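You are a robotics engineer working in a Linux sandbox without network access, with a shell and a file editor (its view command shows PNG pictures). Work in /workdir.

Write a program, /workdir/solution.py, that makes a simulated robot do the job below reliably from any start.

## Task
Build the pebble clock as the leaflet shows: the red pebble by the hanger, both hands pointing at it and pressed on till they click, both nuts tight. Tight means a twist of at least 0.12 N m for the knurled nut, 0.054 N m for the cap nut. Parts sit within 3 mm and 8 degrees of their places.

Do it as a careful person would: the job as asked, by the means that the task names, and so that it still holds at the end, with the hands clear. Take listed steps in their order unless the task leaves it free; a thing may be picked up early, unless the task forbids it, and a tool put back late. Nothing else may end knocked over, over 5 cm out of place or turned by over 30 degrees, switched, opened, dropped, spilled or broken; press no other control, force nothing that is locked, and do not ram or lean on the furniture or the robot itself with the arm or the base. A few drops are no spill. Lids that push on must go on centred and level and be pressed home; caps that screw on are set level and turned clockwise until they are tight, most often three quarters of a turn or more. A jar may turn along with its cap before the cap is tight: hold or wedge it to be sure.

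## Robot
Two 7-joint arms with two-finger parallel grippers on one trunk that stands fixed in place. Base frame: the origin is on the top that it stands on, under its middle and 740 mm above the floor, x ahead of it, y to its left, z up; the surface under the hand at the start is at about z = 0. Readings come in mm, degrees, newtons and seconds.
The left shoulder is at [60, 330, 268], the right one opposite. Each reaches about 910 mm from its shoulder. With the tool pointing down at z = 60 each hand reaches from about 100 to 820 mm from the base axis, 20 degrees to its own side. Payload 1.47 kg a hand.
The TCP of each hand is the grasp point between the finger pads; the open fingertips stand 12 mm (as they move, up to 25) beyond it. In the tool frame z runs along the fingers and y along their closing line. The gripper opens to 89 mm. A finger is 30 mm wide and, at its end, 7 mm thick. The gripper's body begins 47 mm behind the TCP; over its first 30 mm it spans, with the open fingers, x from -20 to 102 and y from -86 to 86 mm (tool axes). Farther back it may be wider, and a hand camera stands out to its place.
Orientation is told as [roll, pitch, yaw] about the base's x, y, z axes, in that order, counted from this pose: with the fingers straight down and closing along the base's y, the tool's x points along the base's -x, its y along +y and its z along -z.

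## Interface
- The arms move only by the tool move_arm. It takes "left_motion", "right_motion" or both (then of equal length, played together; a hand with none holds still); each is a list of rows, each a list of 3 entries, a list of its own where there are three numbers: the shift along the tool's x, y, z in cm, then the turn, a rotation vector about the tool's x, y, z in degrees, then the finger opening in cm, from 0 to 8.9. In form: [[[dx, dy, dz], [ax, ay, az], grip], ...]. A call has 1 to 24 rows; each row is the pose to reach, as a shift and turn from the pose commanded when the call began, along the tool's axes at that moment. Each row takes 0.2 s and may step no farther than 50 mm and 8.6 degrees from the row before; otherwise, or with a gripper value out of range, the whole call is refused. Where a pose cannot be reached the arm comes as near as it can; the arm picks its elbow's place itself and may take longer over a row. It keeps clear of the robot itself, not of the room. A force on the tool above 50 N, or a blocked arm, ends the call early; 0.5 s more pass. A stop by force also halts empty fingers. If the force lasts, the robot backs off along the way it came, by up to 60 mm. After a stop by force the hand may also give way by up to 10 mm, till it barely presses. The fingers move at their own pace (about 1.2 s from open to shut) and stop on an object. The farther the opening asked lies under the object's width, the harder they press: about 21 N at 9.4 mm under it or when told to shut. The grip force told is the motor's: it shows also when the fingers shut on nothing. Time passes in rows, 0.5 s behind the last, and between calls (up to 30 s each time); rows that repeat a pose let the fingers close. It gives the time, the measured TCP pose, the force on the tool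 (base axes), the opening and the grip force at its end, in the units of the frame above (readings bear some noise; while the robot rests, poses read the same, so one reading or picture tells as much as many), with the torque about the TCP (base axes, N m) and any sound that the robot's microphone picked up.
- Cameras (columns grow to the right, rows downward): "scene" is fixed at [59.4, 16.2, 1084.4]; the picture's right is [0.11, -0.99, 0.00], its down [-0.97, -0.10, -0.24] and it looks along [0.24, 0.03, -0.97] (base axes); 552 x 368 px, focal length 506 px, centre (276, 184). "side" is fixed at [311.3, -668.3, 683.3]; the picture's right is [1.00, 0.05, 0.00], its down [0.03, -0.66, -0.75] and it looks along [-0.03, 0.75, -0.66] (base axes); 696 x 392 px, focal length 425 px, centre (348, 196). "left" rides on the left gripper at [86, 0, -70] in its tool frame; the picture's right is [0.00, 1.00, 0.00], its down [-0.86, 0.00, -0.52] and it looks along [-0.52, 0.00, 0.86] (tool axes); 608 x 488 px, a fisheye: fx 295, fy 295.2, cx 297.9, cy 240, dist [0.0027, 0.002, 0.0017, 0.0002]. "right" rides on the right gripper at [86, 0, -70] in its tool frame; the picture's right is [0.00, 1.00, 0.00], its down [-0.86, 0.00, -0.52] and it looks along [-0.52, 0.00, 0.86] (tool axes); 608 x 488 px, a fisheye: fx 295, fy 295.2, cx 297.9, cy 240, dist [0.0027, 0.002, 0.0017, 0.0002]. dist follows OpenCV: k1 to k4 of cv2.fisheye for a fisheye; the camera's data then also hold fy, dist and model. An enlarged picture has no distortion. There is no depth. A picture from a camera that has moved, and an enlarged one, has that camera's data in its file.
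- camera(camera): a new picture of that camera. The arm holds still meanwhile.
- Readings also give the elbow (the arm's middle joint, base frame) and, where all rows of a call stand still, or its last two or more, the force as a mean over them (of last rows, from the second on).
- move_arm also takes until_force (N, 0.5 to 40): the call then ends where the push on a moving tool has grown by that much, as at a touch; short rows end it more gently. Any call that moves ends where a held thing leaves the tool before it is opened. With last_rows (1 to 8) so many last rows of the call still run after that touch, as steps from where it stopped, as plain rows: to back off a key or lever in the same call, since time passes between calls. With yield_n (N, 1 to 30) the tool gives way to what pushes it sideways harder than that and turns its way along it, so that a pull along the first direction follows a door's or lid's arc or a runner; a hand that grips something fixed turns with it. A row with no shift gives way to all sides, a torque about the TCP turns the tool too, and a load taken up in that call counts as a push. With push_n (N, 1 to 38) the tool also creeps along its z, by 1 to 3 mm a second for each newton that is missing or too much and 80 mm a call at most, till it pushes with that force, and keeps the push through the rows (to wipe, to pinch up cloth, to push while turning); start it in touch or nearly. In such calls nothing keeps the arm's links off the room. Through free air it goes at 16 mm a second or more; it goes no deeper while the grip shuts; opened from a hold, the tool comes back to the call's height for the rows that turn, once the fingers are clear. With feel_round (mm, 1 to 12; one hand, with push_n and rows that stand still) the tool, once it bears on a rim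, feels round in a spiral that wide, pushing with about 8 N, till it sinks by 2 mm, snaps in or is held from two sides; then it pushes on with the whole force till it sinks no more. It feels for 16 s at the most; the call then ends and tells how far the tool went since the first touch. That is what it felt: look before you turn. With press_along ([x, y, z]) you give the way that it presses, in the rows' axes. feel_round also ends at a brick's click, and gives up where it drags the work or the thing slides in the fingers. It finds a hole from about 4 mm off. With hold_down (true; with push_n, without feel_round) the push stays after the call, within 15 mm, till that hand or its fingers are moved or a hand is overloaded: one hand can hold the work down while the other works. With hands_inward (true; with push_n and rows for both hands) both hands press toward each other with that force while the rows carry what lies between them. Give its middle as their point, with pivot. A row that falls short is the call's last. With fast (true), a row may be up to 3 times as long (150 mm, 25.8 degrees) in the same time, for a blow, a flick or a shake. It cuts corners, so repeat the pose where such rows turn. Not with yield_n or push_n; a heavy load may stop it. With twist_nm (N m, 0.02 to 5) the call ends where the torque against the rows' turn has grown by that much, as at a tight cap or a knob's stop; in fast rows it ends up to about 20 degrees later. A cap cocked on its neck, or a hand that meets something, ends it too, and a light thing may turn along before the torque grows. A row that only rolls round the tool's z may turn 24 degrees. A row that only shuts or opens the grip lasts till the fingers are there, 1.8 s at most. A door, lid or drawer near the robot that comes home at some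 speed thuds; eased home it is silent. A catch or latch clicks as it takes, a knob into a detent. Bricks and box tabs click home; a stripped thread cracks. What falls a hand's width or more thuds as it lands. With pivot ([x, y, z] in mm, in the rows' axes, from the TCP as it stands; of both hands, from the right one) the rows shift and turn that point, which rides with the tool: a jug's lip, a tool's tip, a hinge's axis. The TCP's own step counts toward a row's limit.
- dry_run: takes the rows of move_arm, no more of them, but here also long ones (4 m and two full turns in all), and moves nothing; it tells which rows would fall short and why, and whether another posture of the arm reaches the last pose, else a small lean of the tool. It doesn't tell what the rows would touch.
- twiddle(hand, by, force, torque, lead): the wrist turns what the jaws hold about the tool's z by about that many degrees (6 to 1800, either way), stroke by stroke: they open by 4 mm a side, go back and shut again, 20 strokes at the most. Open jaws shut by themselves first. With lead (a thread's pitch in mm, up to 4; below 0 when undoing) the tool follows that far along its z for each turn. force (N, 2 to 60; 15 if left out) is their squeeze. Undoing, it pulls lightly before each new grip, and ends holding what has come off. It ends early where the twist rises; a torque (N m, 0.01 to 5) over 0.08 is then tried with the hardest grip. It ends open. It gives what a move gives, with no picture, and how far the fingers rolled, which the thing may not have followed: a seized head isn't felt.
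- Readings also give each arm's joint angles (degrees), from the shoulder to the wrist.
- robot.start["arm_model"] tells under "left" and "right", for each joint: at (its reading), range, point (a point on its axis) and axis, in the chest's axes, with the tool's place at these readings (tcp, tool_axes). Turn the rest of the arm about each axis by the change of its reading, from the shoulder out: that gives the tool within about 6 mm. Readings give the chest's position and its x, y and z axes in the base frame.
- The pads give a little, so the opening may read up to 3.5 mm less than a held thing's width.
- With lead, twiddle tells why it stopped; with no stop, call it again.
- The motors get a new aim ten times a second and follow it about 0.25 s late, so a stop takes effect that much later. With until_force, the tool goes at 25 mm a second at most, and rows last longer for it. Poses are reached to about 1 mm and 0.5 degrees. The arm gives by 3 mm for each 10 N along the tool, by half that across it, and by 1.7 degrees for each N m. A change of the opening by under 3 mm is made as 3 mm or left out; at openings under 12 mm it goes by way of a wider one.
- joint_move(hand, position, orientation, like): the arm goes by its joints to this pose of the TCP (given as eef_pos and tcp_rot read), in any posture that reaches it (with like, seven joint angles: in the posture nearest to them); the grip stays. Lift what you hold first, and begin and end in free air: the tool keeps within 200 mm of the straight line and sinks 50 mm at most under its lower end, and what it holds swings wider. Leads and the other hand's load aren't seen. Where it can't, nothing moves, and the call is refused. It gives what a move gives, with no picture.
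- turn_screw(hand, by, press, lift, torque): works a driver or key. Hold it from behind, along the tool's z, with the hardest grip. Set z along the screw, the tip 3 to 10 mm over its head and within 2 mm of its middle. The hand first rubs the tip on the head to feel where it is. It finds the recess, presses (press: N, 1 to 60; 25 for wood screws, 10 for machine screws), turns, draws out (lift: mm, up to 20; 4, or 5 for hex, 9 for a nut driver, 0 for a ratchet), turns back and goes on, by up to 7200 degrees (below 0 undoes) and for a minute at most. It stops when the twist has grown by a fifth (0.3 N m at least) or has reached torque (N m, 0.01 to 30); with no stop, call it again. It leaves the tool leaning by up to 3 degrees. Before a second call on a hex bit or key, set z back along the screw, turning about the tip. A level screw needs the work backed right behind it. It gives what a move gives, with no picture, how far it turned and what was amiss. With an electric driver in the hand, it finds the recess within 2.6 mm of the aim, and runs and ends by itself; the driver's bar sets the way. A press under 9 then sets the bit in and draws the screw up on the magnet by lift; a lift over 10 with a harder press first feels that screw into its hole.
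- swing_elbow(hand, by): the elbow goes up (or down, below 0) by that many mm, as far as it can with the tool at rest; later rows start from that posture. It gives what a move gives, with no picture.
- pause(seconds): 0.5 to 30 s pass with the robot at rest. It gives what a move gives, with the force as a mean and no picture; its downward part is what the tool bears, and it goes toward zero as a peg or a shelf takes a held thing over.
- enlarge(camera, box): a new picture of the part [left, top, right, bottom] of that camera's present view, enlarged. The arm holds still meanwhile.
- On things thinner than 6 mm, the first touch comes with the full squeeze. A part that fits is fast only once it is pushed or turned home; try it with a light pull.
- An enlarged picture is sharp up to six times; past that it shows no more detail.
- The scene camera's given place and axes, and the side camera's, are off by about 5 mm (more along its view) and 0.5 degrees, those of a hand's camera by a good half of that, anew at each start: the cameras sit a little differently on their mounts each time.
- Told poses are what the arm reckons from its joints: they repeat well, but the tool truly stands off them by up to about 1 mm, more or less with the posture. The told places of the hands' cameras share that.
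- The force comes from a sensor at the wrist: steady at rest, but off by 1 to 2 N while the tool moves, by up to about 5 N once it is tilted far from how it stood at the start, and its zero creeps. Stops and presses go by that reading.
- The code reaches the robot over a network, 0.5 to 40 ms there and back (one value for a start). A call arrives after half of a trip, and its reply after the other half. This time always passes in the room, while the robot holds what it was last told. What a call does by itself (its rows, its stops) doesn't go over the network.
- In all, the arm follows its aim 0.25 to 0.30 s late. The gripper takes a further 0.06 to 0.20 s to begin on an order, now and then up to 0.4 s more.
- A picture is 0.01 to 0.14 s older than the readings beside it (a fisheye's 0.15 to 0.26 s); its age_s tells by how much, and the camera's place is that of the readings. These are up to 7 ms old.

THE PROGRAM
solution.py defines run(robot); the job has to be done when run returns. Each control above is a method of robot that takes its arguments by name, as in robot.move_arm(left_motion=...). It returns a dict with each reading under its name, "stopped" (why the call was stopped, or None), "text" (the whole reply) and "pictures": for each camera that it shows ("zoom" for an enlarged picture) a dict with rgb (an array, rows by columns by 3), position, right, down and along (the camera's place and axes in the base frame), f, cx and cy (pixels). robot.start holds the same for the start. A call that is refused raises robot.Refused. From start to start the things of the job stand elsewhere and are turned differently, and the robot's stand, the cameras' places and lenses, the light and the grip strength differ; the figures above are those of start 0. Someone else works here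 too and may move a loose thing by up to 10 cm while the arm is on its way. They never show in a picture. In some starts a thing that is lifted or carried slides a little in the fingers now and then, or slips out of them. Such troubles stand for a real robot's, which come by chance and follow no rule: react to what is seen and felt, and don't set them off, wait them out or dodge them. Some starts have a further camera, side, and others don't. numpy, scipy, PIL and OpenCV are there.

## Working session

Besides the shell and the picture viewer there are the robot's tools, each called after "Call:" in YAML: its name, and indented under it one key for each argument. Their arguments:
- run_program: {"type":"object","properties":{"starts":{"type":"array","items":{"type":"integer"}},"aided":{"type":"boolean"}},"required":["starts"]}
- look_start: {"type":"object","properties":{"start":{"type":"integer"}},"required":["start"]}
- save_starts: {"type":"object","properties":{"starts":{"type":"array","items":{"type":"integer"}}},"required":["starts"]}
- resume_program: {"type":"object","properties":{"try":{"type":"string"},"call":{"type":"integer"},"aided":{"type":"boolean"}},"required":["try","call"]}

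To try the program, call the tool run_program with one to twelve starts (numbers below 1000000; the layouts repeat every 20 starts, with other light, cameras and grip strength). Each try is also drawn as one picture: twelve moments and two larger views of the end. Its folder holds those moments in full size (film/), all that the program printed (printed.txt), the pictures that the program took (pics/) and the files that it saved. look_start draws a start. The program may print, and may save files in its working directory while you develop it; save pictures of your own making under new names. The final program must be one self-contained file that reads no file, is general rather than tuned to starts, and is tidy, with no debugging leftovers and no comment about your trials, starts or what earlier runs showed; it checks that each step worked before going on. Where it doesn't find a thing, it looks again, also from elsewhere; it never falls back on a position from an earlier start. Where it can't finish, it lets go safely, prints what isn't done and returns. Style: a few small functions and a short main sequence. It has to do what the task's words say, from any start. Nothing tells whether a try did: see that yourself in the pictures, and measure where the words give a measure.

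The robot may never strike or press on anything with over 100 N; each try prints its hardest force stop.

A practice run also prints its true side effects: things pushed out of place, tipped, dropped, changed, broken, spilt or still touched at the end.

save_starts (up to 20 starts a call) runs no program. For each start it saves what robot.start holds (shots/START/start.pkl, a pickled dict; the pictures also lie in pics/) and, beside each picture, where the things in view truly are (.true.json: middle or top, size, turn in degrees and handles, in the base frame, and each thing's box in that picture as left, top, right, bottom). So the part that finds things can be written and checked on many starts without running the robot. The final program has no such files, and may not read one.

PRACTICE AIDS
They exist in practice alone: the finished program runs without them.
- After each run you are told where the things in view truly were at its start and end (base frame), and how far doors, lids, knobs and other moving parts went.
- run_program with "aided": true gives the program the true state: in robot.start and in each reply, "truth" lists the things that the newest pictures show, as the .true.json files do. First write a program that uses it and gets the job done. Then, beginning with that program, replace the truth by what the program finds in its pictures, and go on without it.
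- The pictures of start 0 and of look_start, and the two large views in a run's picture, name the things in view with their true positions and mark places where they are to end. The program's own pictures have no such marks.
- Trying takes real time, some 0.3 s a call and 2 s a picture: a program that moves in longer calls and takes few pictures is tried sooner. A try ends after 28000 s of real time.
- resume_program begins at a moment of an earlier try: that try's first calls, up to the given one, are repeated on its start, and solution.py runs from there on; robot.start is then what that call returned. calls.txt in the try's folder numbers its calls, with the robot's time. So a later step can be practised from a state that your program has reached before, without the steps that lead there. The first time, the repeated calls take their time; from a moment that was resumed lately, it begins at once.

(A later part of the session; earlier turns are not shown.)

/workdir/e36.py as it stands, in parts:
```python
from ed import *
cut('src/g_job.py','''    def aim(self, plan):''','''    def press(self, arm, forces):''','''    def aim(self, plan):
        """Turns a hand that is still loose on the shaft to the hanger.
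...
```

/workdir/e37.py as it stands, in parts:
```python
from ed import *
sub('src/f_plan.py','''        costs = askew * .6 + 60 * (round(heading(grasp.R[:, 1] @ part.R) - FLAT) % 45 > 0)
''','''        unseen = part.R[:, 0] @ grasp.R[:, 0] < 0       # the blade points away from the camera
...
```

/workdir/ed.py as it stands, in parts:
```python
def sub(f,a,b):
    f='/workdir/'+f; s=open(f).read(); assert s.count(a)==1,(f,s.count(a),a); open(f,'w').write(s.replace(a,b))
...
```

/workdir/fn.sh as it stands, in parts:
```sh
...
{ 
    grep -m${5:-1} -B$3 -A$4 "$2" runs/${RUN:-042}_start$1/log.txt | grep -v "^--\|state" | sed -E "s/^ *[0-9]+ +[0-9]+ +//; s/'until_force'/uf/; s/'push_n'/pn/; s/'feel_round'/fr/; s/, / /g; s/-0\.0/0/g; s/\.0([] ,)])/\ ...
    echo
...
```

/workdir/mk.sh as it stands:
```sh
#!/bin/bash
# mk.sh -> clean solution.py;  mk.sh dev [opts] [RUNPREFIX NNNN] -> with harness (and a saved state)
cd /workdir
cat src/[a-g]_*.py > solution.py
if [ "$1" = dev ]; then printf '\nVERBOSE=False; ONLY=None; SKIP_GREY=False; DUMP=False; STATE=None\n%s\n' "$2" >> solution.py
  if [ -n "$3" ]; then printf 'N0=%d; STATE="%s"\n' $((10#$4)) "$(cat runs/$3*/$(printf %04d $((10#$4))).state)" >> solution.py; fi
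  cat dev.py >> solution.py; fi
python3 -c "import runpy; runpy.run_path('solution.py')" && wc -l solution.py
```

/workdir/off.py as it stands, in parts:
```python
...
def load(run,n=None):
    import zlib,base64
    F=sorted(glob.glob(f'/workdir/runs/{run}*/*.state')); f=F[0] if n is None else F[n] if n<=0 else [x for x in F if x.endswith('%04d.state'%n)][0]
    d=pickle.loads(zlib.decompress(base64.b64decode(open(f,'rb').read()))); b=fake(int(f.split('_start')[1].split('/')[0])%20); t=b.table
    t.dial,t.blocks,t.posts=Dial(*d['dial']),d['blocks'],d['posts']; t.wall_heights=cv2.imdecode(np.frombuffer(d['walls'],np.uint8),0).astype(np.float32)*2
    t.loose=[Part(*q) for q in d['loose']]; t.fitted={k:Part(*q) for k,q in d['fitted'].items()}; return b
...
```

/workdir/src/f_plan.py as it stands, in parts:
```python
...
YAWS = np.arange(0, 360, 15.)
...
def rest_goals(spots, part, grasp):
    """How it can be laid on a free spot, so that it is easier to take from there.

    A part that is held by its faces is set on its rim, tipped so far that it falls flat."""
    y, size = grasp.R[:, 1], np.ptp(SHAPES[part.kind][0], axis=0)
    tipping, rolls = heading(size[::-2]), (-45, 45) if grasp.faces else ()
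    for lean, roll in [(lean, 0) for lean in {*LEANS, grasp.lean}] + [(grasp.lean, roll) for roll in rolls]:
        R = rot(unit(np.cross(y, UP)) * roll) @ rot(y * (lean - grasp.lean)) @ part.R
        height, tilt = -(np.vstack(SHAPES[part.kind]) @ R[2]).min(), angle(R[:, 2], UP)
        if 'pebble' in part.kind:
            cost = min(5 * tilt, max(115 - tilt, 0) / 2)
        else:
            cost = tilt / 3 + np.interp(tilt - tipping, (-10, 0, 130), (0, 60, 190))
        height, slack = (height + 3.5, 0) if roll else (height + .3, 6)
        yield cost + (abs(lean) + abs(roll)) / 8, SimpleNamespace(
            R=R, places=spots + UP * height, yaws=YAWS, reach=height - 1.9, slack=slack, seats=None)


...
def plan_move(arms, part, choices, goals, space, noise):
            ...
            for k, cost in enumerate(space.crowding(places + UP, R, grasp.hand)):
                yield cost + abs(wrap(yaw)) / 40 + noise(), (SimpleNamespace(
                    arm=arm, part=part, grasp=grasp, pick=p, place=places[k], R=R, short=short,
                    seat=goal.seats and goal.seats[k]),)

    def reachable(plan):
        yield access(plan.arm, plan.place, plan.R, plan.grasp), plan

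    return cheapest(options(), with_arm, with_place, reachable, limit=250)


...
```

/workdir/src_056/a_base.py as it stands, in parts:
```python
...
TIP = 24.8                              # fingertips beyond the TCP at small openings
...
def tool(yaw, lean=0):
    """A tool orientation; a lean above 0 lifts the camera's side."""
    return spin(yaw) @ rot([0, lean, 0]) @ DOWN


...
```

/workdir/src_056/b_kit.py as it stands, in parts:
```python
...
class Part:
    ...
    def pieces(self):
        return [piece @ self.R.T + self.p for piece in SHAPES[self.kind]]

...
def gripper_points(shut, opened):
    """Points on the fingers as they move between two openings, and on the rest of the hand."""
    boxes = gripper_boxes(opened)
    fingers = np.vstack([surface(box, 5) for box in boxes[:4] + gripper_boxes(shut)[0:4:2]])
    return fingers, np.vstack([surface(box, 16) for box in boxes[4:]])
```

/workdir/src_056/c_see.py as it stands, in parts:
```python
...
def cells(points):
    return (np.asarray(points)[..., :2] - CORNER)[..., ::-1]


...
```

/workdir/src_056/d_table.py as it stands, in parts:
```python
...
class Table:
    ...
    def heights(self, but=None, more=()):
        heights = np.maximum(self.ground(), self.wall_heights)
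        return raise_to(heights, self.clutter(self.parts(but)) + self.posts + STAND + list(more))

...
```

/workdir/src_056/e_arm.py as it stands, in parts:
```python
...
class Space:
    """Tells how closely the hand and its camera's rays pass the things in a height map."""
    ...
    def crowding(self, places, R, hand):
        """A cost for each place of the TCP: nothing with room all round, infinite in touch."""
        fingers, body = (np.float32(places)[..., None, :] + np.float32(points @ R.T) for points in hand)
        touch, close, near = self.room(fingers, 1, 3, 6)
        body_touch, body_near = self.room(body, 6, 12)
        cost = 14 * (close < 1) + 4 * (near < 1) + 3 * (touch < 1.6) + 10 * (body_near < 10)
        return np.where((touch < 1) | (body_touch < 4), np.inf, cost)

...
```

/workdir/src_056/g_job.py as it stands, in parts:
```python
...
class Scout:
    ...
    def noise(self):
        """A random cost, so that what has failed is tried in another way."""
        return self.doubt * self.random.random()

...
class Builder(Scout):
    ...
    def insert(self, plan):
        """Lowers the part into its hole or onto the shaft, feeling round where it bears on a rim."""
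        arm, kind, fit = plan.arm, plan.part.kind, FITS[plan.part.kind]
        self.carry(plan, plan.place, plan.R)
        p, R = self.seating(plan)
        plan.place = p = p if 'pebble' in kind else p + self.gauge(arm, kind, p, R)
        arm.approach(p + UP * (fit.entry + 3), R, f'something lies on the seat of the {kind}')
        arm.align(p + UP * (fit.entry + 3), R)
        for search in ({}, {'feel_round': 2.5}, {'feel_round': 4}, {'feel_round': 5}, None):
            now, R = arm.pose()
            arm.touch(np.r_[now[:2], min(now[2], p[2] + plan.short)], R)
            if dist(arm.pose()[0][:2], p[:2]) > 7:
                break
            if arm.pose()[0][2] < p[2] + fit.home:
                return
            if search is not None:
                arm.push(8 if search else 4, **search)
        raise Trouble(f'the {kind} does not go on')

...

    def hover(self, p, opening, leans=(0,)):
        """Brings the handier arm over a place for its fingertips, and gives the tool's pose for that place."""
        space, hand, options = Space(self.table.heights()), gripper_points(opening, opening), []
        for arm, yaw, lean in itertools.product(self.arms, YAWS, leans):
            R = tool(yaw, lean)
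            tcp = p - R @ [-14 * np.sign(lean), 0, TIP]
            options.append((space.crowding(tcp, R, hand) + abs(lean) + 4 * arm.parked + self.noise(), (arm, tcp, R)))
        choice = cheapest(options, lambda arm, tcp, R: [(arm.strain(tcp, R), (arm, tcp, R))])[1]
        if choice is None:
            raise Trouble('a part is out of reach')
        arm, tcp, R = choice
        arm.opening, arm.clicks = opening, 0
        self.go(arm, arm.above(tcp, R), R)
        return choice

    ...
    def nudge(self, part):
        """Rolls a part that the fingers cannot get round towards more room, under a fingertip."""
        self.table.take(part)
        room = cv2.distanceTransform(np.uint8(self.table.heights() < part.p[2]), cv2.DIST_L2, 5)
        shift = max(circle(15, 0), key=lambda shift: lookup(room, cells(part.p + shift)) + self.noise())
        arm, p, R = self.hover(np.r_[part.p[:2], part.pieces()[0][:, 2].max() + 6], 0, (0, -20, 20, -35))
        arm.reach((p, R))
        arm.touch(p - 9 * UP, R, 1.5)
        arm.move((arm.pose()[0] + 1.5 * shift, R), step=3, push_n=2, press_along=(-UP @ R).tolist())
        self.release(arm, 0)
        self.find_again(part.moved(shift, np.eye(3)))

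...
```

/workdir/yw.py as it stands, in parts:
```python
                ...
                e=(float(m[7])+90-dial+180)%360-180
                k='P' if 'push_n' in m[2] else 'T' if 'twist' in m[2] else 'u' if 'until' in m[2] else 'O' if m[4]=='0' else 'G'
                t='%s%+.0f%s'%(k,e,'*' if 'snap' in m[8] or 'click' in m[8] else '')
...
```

```bash
cd /workdir && python3 - <<'E'
from ed import *
sub('src/f_plan.py',"(-10, 0, 130), (0, 60, 190))","(-10, 0, 130), (0, 50, 280))")
sub('src/f_plan.py',"limit=250","limit=275")
E
cat > t62.py <<'E'
from off import *
b=load('056_start68',218); t=b.table
q=[q for q in t.loose if q.kind=='knurled nut'][0]
print(q.p,(q.p-t.dial.p)@t.dial.R,t.dial.p,t.dial.yaw)
H=t.heights()
im=cv2.applyColorMap(np.uint8(np.clip(H,0,60)*4),cv2.COLORMAP_JET)
c=np.int32(cells(q.p)); print(c,H.shape)
cv2.imwrite('/tmp/m.png',cv2.resize(im[c[1]-100:c[1]+100,c[0]-100:c[0]+100],None,fx=3,fy=3,interpolation=0))
E
python3 t62.py; sed -n 1,60p src/c_see.py
```

```text
[257.29710947 -66.07304493   4.14330817] [ -62.22294839 -123.01012143    4.14330817] [321.50455162  55.91297744   0.        ] -0.9281830224112381
[633 337] (840, 1400)


# ---------------------------------------------------------------- pictures

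CORNER, SIZE = np.array([-80., -700.]), (840, 1400)    # maps have 1 mm cells: x down, y across


def disc(diameter):
    return cv2.getStructuringElement(cv2.MORPH_ELLIPSE, (int(diameter) | 1,) * 2)


def morph(mask, how, diameter):
    return cv2.morphologyEx(mask.astype(np.uint8), how, disc(diameter)) > 0


def contours(mask):
    found = cv2.findContours(mask.astype(np.uint8), cv2.RETR_EXTERNAL, cv2.CHAIN_APPROX_NONE)[0]
    return sorted(found, key=cv2.contourArea, reverse=True)


def fill(shape, outlines):
    mask = np.zeros(shape, np.uint8)
    for points in outlines:
        hull = cv2.convexHull(np.round(np.clip(points, -3e4, 3e4) * 8).astype(np.int32))
        cv2.fillConvexPoly(mask, hull, 1, shift=3)
    return mask > 0


def cells(points):
    return (np.asarray(points)[..., :2] - CORNER)[..., ::-1]


def lookup(image, uv):
    u, v = np.moveaxis(np.rint(uv).astype(np.int32), -1, 0)
    return image[np.clip(v, 0, image.shape[0] - 1), np.clip(u, 0, image.shape[1] - 1)]


def sample(image, uv):
    return cv2.remap(image, uv.astype(np.float32), None, cv2.INTER_LINEAR, borderMode=cv2.BORDER_REPLICATE)


class View:
    """An enlarged picture of a hand camera, with that camera's calibration applied."""

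    def __init__(self, picture, arm):
        self.arm = arm
        self.rgb = cv2.GaussianBlur(picture['rgb'].astype(np.float32), (0, 0), 1.)
        self.shape, self.f = self.rgb.shape[:2], picture['f']
        self.centre = np.array([picture['cx'], picture['cy']])
        u, _, v = np.linalg.svd(np.array([picture[k] for k in ('right', 'down', 'along')]).T)
        self.told = np.array(picture['position']), u @ v
        self.hidden = self.correct(arm.mount, arm.bias).cover(arm.solids()[:7])
        self.dial = self.walls = np.ones(self.shape, bool)      # there a light grey pixel need not be a stone

    def correct(self, mount, bias):
        p, A = self.told
        self.p, self.A = p + A @ mount[:3] + bias, A @ rot(mount[3:])
        return self

    def px(self, points):
```

View /tmp/m.png

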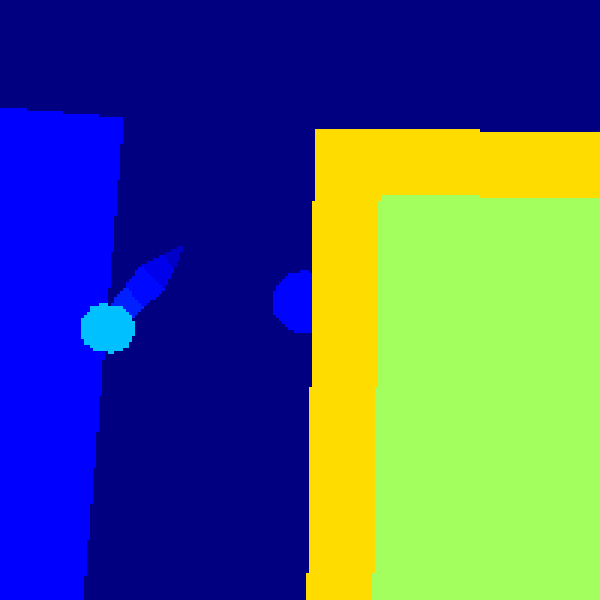

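```bash
cd /workdir && python3 - <<'E'
from ed import *
sub('src/g_job.py','''    def hover(self, p, opening, leans=(0,)):
        """Brings the handier arm over a place for its fingertips, and gives the tool's pose for that place."""
        space, hand, options = Space(self.table.heights()), gripper_points(opening, opening), []
        for arm, yaw, lean in itertools.product(self.arms, YAWS, leans):
            R = tool(yaw, lean)
            tcp = p - R @ [-14 * np.sign(lean), 0, TIP]
            options.append((space.crowding(tcp, R, hand) + abs(lean) + 4 * arm.parked + self.noise(), (arm, tcp, R)))
''','''    def hover(self, p, opening, stances=((0, 0),)):
        """Brings the handier arm over a place for its fingertips, and gives the tool's pose for that place.

        A stance is the tool's lean and how far from the middle of the tips that place is."""
        space, hand, options = Space(self.table.heights()), gripper_points(opening, opening), []
        for arm, yaw, (lean, aside) in itertools.product(self.arms, YAWS, stances):
            R = tool(yaw, lean)
            tcp = p - R @ [aside, 0, TIP]
            cost = space.crowding(tcp, R, hand) + abs(lean) + abs(aside) + 4 * arm.parked
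            options.append((cost + self.noise(), (arm, tcp, R)))
''')
sub('src/g_job.py','''        arm, p, R = self.hover(np.r_[part.p[:2], part.pieces()[0][:, 2].max() + 6], 0, (0, -20, 20, -35))
''','''        stances = [(0, aside) for aside in (0, -12, 12, -18, 18, -21, 21)] + [(20, -14), (-20, 14), (-35, 14)]
        arm, p, R = self.hover(np.r_[part.p[:2], part.pieces()[0][:, 2].max() + 6], 0, stances)
''')
sub('src/g_job.py','"""Rolls a part that','"""Drags a part that')
E
./mk.sh dev "ONLY=lambda s:'pebble' not in s[0]; SKIP_GREY=True; STOP=6; VERBOSE=True" 056_start68 0218; grep -n "^218\|^217\|^219" runs/056_start68/calls.txt | cut -c1-200
```

```text
1827 solution.py
217:217 323.3 s pause
218:218 323.3 s enlarge
219:219 329.1 s move_arm
```

Call:
resume_program:
  try: "056_start68"
  call: 218
  aided: true

```text
start 68: the program ran to its end; ended at 1018 s after 202 calls; force stops 0; side effects: none; picture: runs/057_start68/film.png
truly, at the start (base frame, mm): clock dial middle [336.0, 56.0, 33.0], turned -91.0 degrees; pegged pebble middle [334.0, -202.0, 24.0], turned -157.0 degrees; pegged pebble middle [264.0, 366.0, 23.0], turned 85.0 degrees; pegged pebble middle [264.0, 310.0, 23.0], turned -155.0 degrees; pegged pebble middle [329.0, -262.0, 24.0], turned 9.0 degrees; pegged pebble middle [264.0, 254.0, 23.0], turned 43.0 degrees; pegged pebble middle [320.0, 366.0, 23.0], turned -129.0 degrees; pegged pebble middle [474.0, -202.0, 14.0], turned 71.0 degrees; pegged pebble middle [320.0, 310.0, 23.0], turned -136.0 degrees; pegged pebble middle [320.0, 254.0, 23.0], turned 129.0 degrees; pegged pebble middle [505.0, -254.0, 14.0], turned -173.0 degrees; pegged pebble middle [376.0, 366.0, 23.0], turned 177.0 degrees;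 pegged pebble middle [376.0, 310.0, 23.0], turned -177.0 degrees; knurled nut middle [274.0, -205.0, 18.0], turned 85.0 degrees; hour hand middle [254.0, -121.0, 9.0], turned 42.0 degrees; minute hand middle [191.0, -333.0, 9.0], turned 135.0 degrees
truly, at the end (base frame, mm): clock dial middle [336.0, 56.0, 33.0], turned -91.0 degrees; pegged pebble middle [334.0, -203.0, 24.0], turned -157.0 degrees; pegged pebble middle [264.0, 366.0, 23.0], turned 85.0 degrees; pegged pebble middle [264.0, 310.0, 23.0], turned -155.0 degrees; pegged pebble middle [329.0, -262.0, 24.0], turned 9.0 degrees; pegged pebble middle [264.0, 254.0, 23.0], turned 43.0 degrees; pegged pebble middle [320.0, 366.0, 23.0], turned -129.0 degrees; pegged pebble middle [474.0, -202.0, 14.0], turned 71.0 degrees; pegged pebble middle [320.0, 310.0, 23.0], turned -136.0 degrees; pegged pebble middle [320.0, 254.0, 23.0], turned 129.0 degrees; pegged pebble middle [505.0, -254.0, 14.0], turned -173.0 degrees; pegged pebble middle [376.0, 366.0, 23.0], turned 177.0 degrees; pegged pebble middle [376.0, 310.0, 23.0], turned -177.0 degrees; knurled nut middle [485.0, -325.0, 4.0], turned 14.0 degrees; hour hand middle [257.0, -123.0, 7.0], turned 79.0 degrees; minute hand middle [191.0, -334.0, 9.0], turned 134.0 degrees
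 611  1018 end
```

```bash
cd /workdir && sed -E "s/^ *[0-9]+ +[0-9]+ +//; s/'until_force'/uf/; s/'push_n'/pn/; s/'feel_round'/fr/; s/, / /g; s/-0\.0/0/g; s/\.0([] ,)])/\1/g" runs/057_start68/log.txt | cut -c1-190 | grep -v "^#\|route" | head -50; grep -m1 -A22 "PLAN none" runs/057_start68/log.txt | cut -c1-200
```

```text
state 222
PLAN none knurle [257.3 -66.1 4.1] t0 h104 [inf inf]
q #224 joint_move r [48 -16 2 158 1 39 124] [263 -86 99]
q #232 joint_move r [41 -16 1 162 0 34 102] [281 -128 76]
q #235 joint_move r [46 -34 0 165 0 49 -64] [247 -141 129]
q #238 joint_move r [35 -3 2 140 -1 63 -3] [314 -148 110]
locate brass [253 -81 4] 3 r [('knu' 0.8 0.67) ('cap' 0.55 0.31)] -> knurle [257.7 -68.6 4.6] t0 h105 | true d[0.7 -1.6 0.6] t180 y74 11s
state 240
PLAN none knurle [257.7 -68.6 4.6] t0 h105 [inf inf]
q #242 joint_move r [50 -17 1 159 1 39 -40] [258 -87 99]
q #250 joint_move r [46 -30 -1 162 -1 48 -44] [257 -129 130]
q #253 joint_move r [30 -26 0 163 18 58 39] [230 -170 110]
q #256 joint_move r [60 -19 0 165 0 34 -120] [203 -84 76]
locate brass [258 -84 5] 3 r [('knu' 0.79 0.69) ('cap' 0.55 0.32)] -> knurle [258.8 -71.6 4.1] t0 h0 | true d[0.8 -0.6 0.1] t180 y74 10s
state 258
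PLAN knurle [258.8 -71.6 4.1] t0 h0 r yaw -264 lean 0 roll -0 off -10.7 depth 2 w 20.1 hold 2 -> None [551 -356 27] yaw -264 tip 0 t0 short 0 cost [inf 48.8] 3.3s
q #260 joint_move r [48 -16 4 158 2 38 134] [260 -82 99]
inspect #262 knurle [258.8 -71.6 4.1] t0 h0 n 74 sc 0.77 fill 0.97 OK ('d' [-0.4 0 0.1] [0 0 -1]) | true d[0.4 -0.7 0.2] t180 y74.0
q #267 joint_move r [-2 14 -1 122 0 44 81] [551 -354 102]
q #273 joint_move r [-4 13 -4 120 2 47 81] [550 -400 120]
q #277 joint_move r [5 13 1 120 0 47 16] [551 -280 120]
q #280 joint_move r [8 -3 -2 148 32 21 117] [489 -277 109]
locate brass [550 -345 4] 3 r [('knu' 0.82 0.78) ('cap' 0.57 0.3)] -> knurle [550.6 -344.6 4.3] t0 h-151 | true d[0.6 -0.6 0.3] t180 y74 10s
state 282
PLAN knurle [550.6 -344.6 4.3] t0 h-151 r yaw -217 lean 0 roll 0 off 0 depth 2 w 20.1 hold 2 -> [0 0] [322 56 61] yaw -217 tip 0 t0 short 0 cost [22.6] 3.3s
q #284 joint_move r [-2 14 0 122 0 44 35] [551 -344 99]
inspect #286 knurle [550.6 -344.6 4.3] t0 h-151 n 74 sc 0.80 fill 0.94 OK ('d' [-0.1 -0.4 0.1] [0 0 0]) | true d[0.4 -1 0.3] t180 y74.0
q #295 joint_move r [48 -3 2 140 0 43 86] [319 -24 120]
dial [322.1 55.9 0] -0.9 ('true' [321.5 56.3] -1)
inspect #298 knurle [321.5 56.3 78.5] t0 h-151 n 30 sc 0.83 fill 0.99 OK ('d' [0 0.3 0] [0 1 -1]) | true d[0.3 -0.9 0.5] t180 y76.0
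gauge [-0.1 0.1 -0.1]
q #356 joint_move r [-47 -35 -2 136 -1 78 -48] [260 -560 300]
q #358 joint_move l [37 -20 1 148 0 51 -32] [329 116 163]
q #361 joint_move l [57 -28 2 159 -24 54 -67] [261 124 144]
q #364 joint_move l [33 -28 2 159 26 54 68] [255 117 144]
locate brass [322 56 38] 3 l [('knu' 0.75 0.69) ('cap' 0.64 0.31)] -> knurle [321.7 56.7 38.7] t0 h-122 | true d[-0.3 -0.3 0.7] t180 y73 14s
state 366
PLAN knurle [321.7 56.7 38.7] t180 h155 r yaw -52 lean 54 roll -0 off -12.5 depth 2 w 20.1 hold 1.7 -> None [533 -332 31] yaw -37 tip 28 t98 short 6 cost [inf 207.2] 3.8s
q #367 joint_move l [-48 -34 -1 136 0 78 41] [260 561 301]
q #369 joint_move r [32 15 1 128 63 64 -138] [328 49 120]
inspect #371 knurle [321.7 56.7 38.7] t180 h155 n 77 sc 0.79 fill 0.99 OK ('d' [0.3 -0.6 0.1] [0 0 0]) | true d[0.1 -0.9 0.8] t180 y73.0
half 2 r [30 8 2 128 60 68 -132] [17 1 1 134 11 49 -120] [447 -176 123]
q #380 joint_move r [25 1 -6 134 11 49 -120] [446 -176 123]
half 2 r [25 1 -6 134 11 49 -120] [3 -6 1 140 -38 30 -107] [533 -332 175]
q #381 joint_move r [5 -6 -1 140 -39 30 -107] [533 -332 175]
q #387 joint_move r [2 11 2 129 0 40 -116] [522 -297 88]
q #390 joint_move r [2 23 0 111 0 46 -29] [597 -317 88]
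q #393 joint_move r [-6 20 -1 116 1 44 53] [577 -393 88]
locate brass [550 -345 17] 3 r [('knu' 0.77 0.71) ('cap' 0.54 0.33)] -> knurle [549.8 -346 10] t89 h143 | true d[0.8 -1 0] t90 y54 10s
state 395
 141   325 PLAN none knurle [257.3, -66.1, 4.1] t0 h104 [inf, inf]
 144   331    #223 r 3 {} [257.2, -125.4, 105.4] [-0.0, -0.0, 90.0] F [-0.4, 0.2, -0.6] g0.0/22 
 144   332    q #224 joint_move r [48.0, -16.0, 2.0, 158.0, 1.0, 39.0, 124.0] [263.0, -86.0, 99.0]
 144   332    #224 r 0 {'like': [50.201482721412326, -16.72720007410103, -0.00031169418242075054, 157.94912161721345, 0.005013247320621479, 38.776419504722284, 125.20610157940766]} [263.1, -86.2, 98.8
 145   335    #226 r 4 {} [262.3, -86.4, 39.5] [0.0, -0.0, 105.0] F [-0.4, 0.0, -0.4] g0.0/23 
 147   337    #227 r 9 {'until_force': 1.5} [262.7, -85.8, 33.7] [0.0, -0.0, 105.0] F [-0.6, 0.1, 0.9] g0.0/22  STOP7 touch
 148   339    #228 r 8 {'push_n': 2} [257.6, -107.7, 30.1] [-0.0, 0.0, 105.0] F [-0.3, 1.3, 0.6] g0.0/22 
 149   339    #229 r 1 {} [257.6, -107.8, 30.0] [-0.0, 0.0, 105.0] F [0.0, 1.1, 0.8] g0.0/22 
 149   341    #230 r 4 {} [256.7, -108.7, 98.5] [0.0, 0.0, 105.0] F [-0.5, 0.5, 0.2] g0.0/22 
 151   344    #231 r 3 {} [256.8, -108.6, 98.5] [0.0, 0.0, 105.0] F [-0.6, 0.5, 0.0] g88.3/0 
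 151   345    q #232 joint_move r [41.0, -16.0, 1.0, 162.0, 0.0, 34.0, 102.0] [281.0, -128.0, 76.0]
 151   345    #232 r 0 {'like': [42.38717403179142, -16.273632307034013, -0.0003568778867056829, 162.48476962641314, 0.005150001857804273, 33.78914684352506, 102.39165516480584]} [281.4, -127.7, 75.9]
 155   350    q #235 joint_move r [46.0, -34.0, -0.0, 165.0, -0.0, 49.0, -64.0] [247.0, -141.0, 129.0]
 155   350    #235 r 0 {'like': [45.25196699887708, -34.165142646366526, -0.0005782470259323144, 164.62170056158752, 0.005353389246512124, 49.54393366797712, -64.74367097332963]} [246.6, -140.9, 129.3
 157   354    q #238 joint_move r [35.0, -3.0, 2.0, 140.0, -1.0, 63.0, -3.0] [314.0, -148.0, 110.0]
 157   354    #238 r 0 {'like': [36.31059783167594, -3.560411242118728, 0.045118558968180456, 140.31976732186666, -1.3862524650341093, 63.20980266727619, -2.793864142489415]} [313.8, -147.9, 109.7] [0
 160   355 locate brass [253.0, -81.0, 4.0] 3 r [('knu', 0.8, 0.67), ('cap', 0.55, 0.31)] -> knurle [257.7, -68.6, 4.6] t0 h105 | true d[0.7, -1.6, 0.6] t180 y74.0 11s
 160   355 state 240
 163   355 PLAN none knurle [257.7, -68.6, 4.6] t0 h105 [inf, inf]
 167   362    #241 r 3 {} [314.0, -148.2, 109.5] [0.0, -20.0, -140.0] F [-0.5, 0.2, -0.1] g0.0/22 
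 167   364    q #242 joint_move r [50.0, -17.0, 1.0, 159.0, 1.0, 39.0, -40.0] [258.0, -87.0, 99.0]
 167   364    #242 r 0 {'like': [50.87492434638771, -17.475048263991322, -0.0005350192804527017, 158.5760223315586, 0.005135042268468585, 38.89821790393497, -39.120748078456565]} [257.5, -86.7, 99.5] 
 169   366    #244 r 4 {} [257.4, -86.6, 39.2] [0.0, -0.0, -90.0] F [-0.5, 0.8, 0.1] g0.0/22 
```

```bash
cd /workdir && ./mk.sh dev "ONLY=lambda s:'pebble' not in s[0]; SKIP_GREY=True; STOP=25; DROP=('cap nut','hour hand')"
```

```text
1826 solution.py
```

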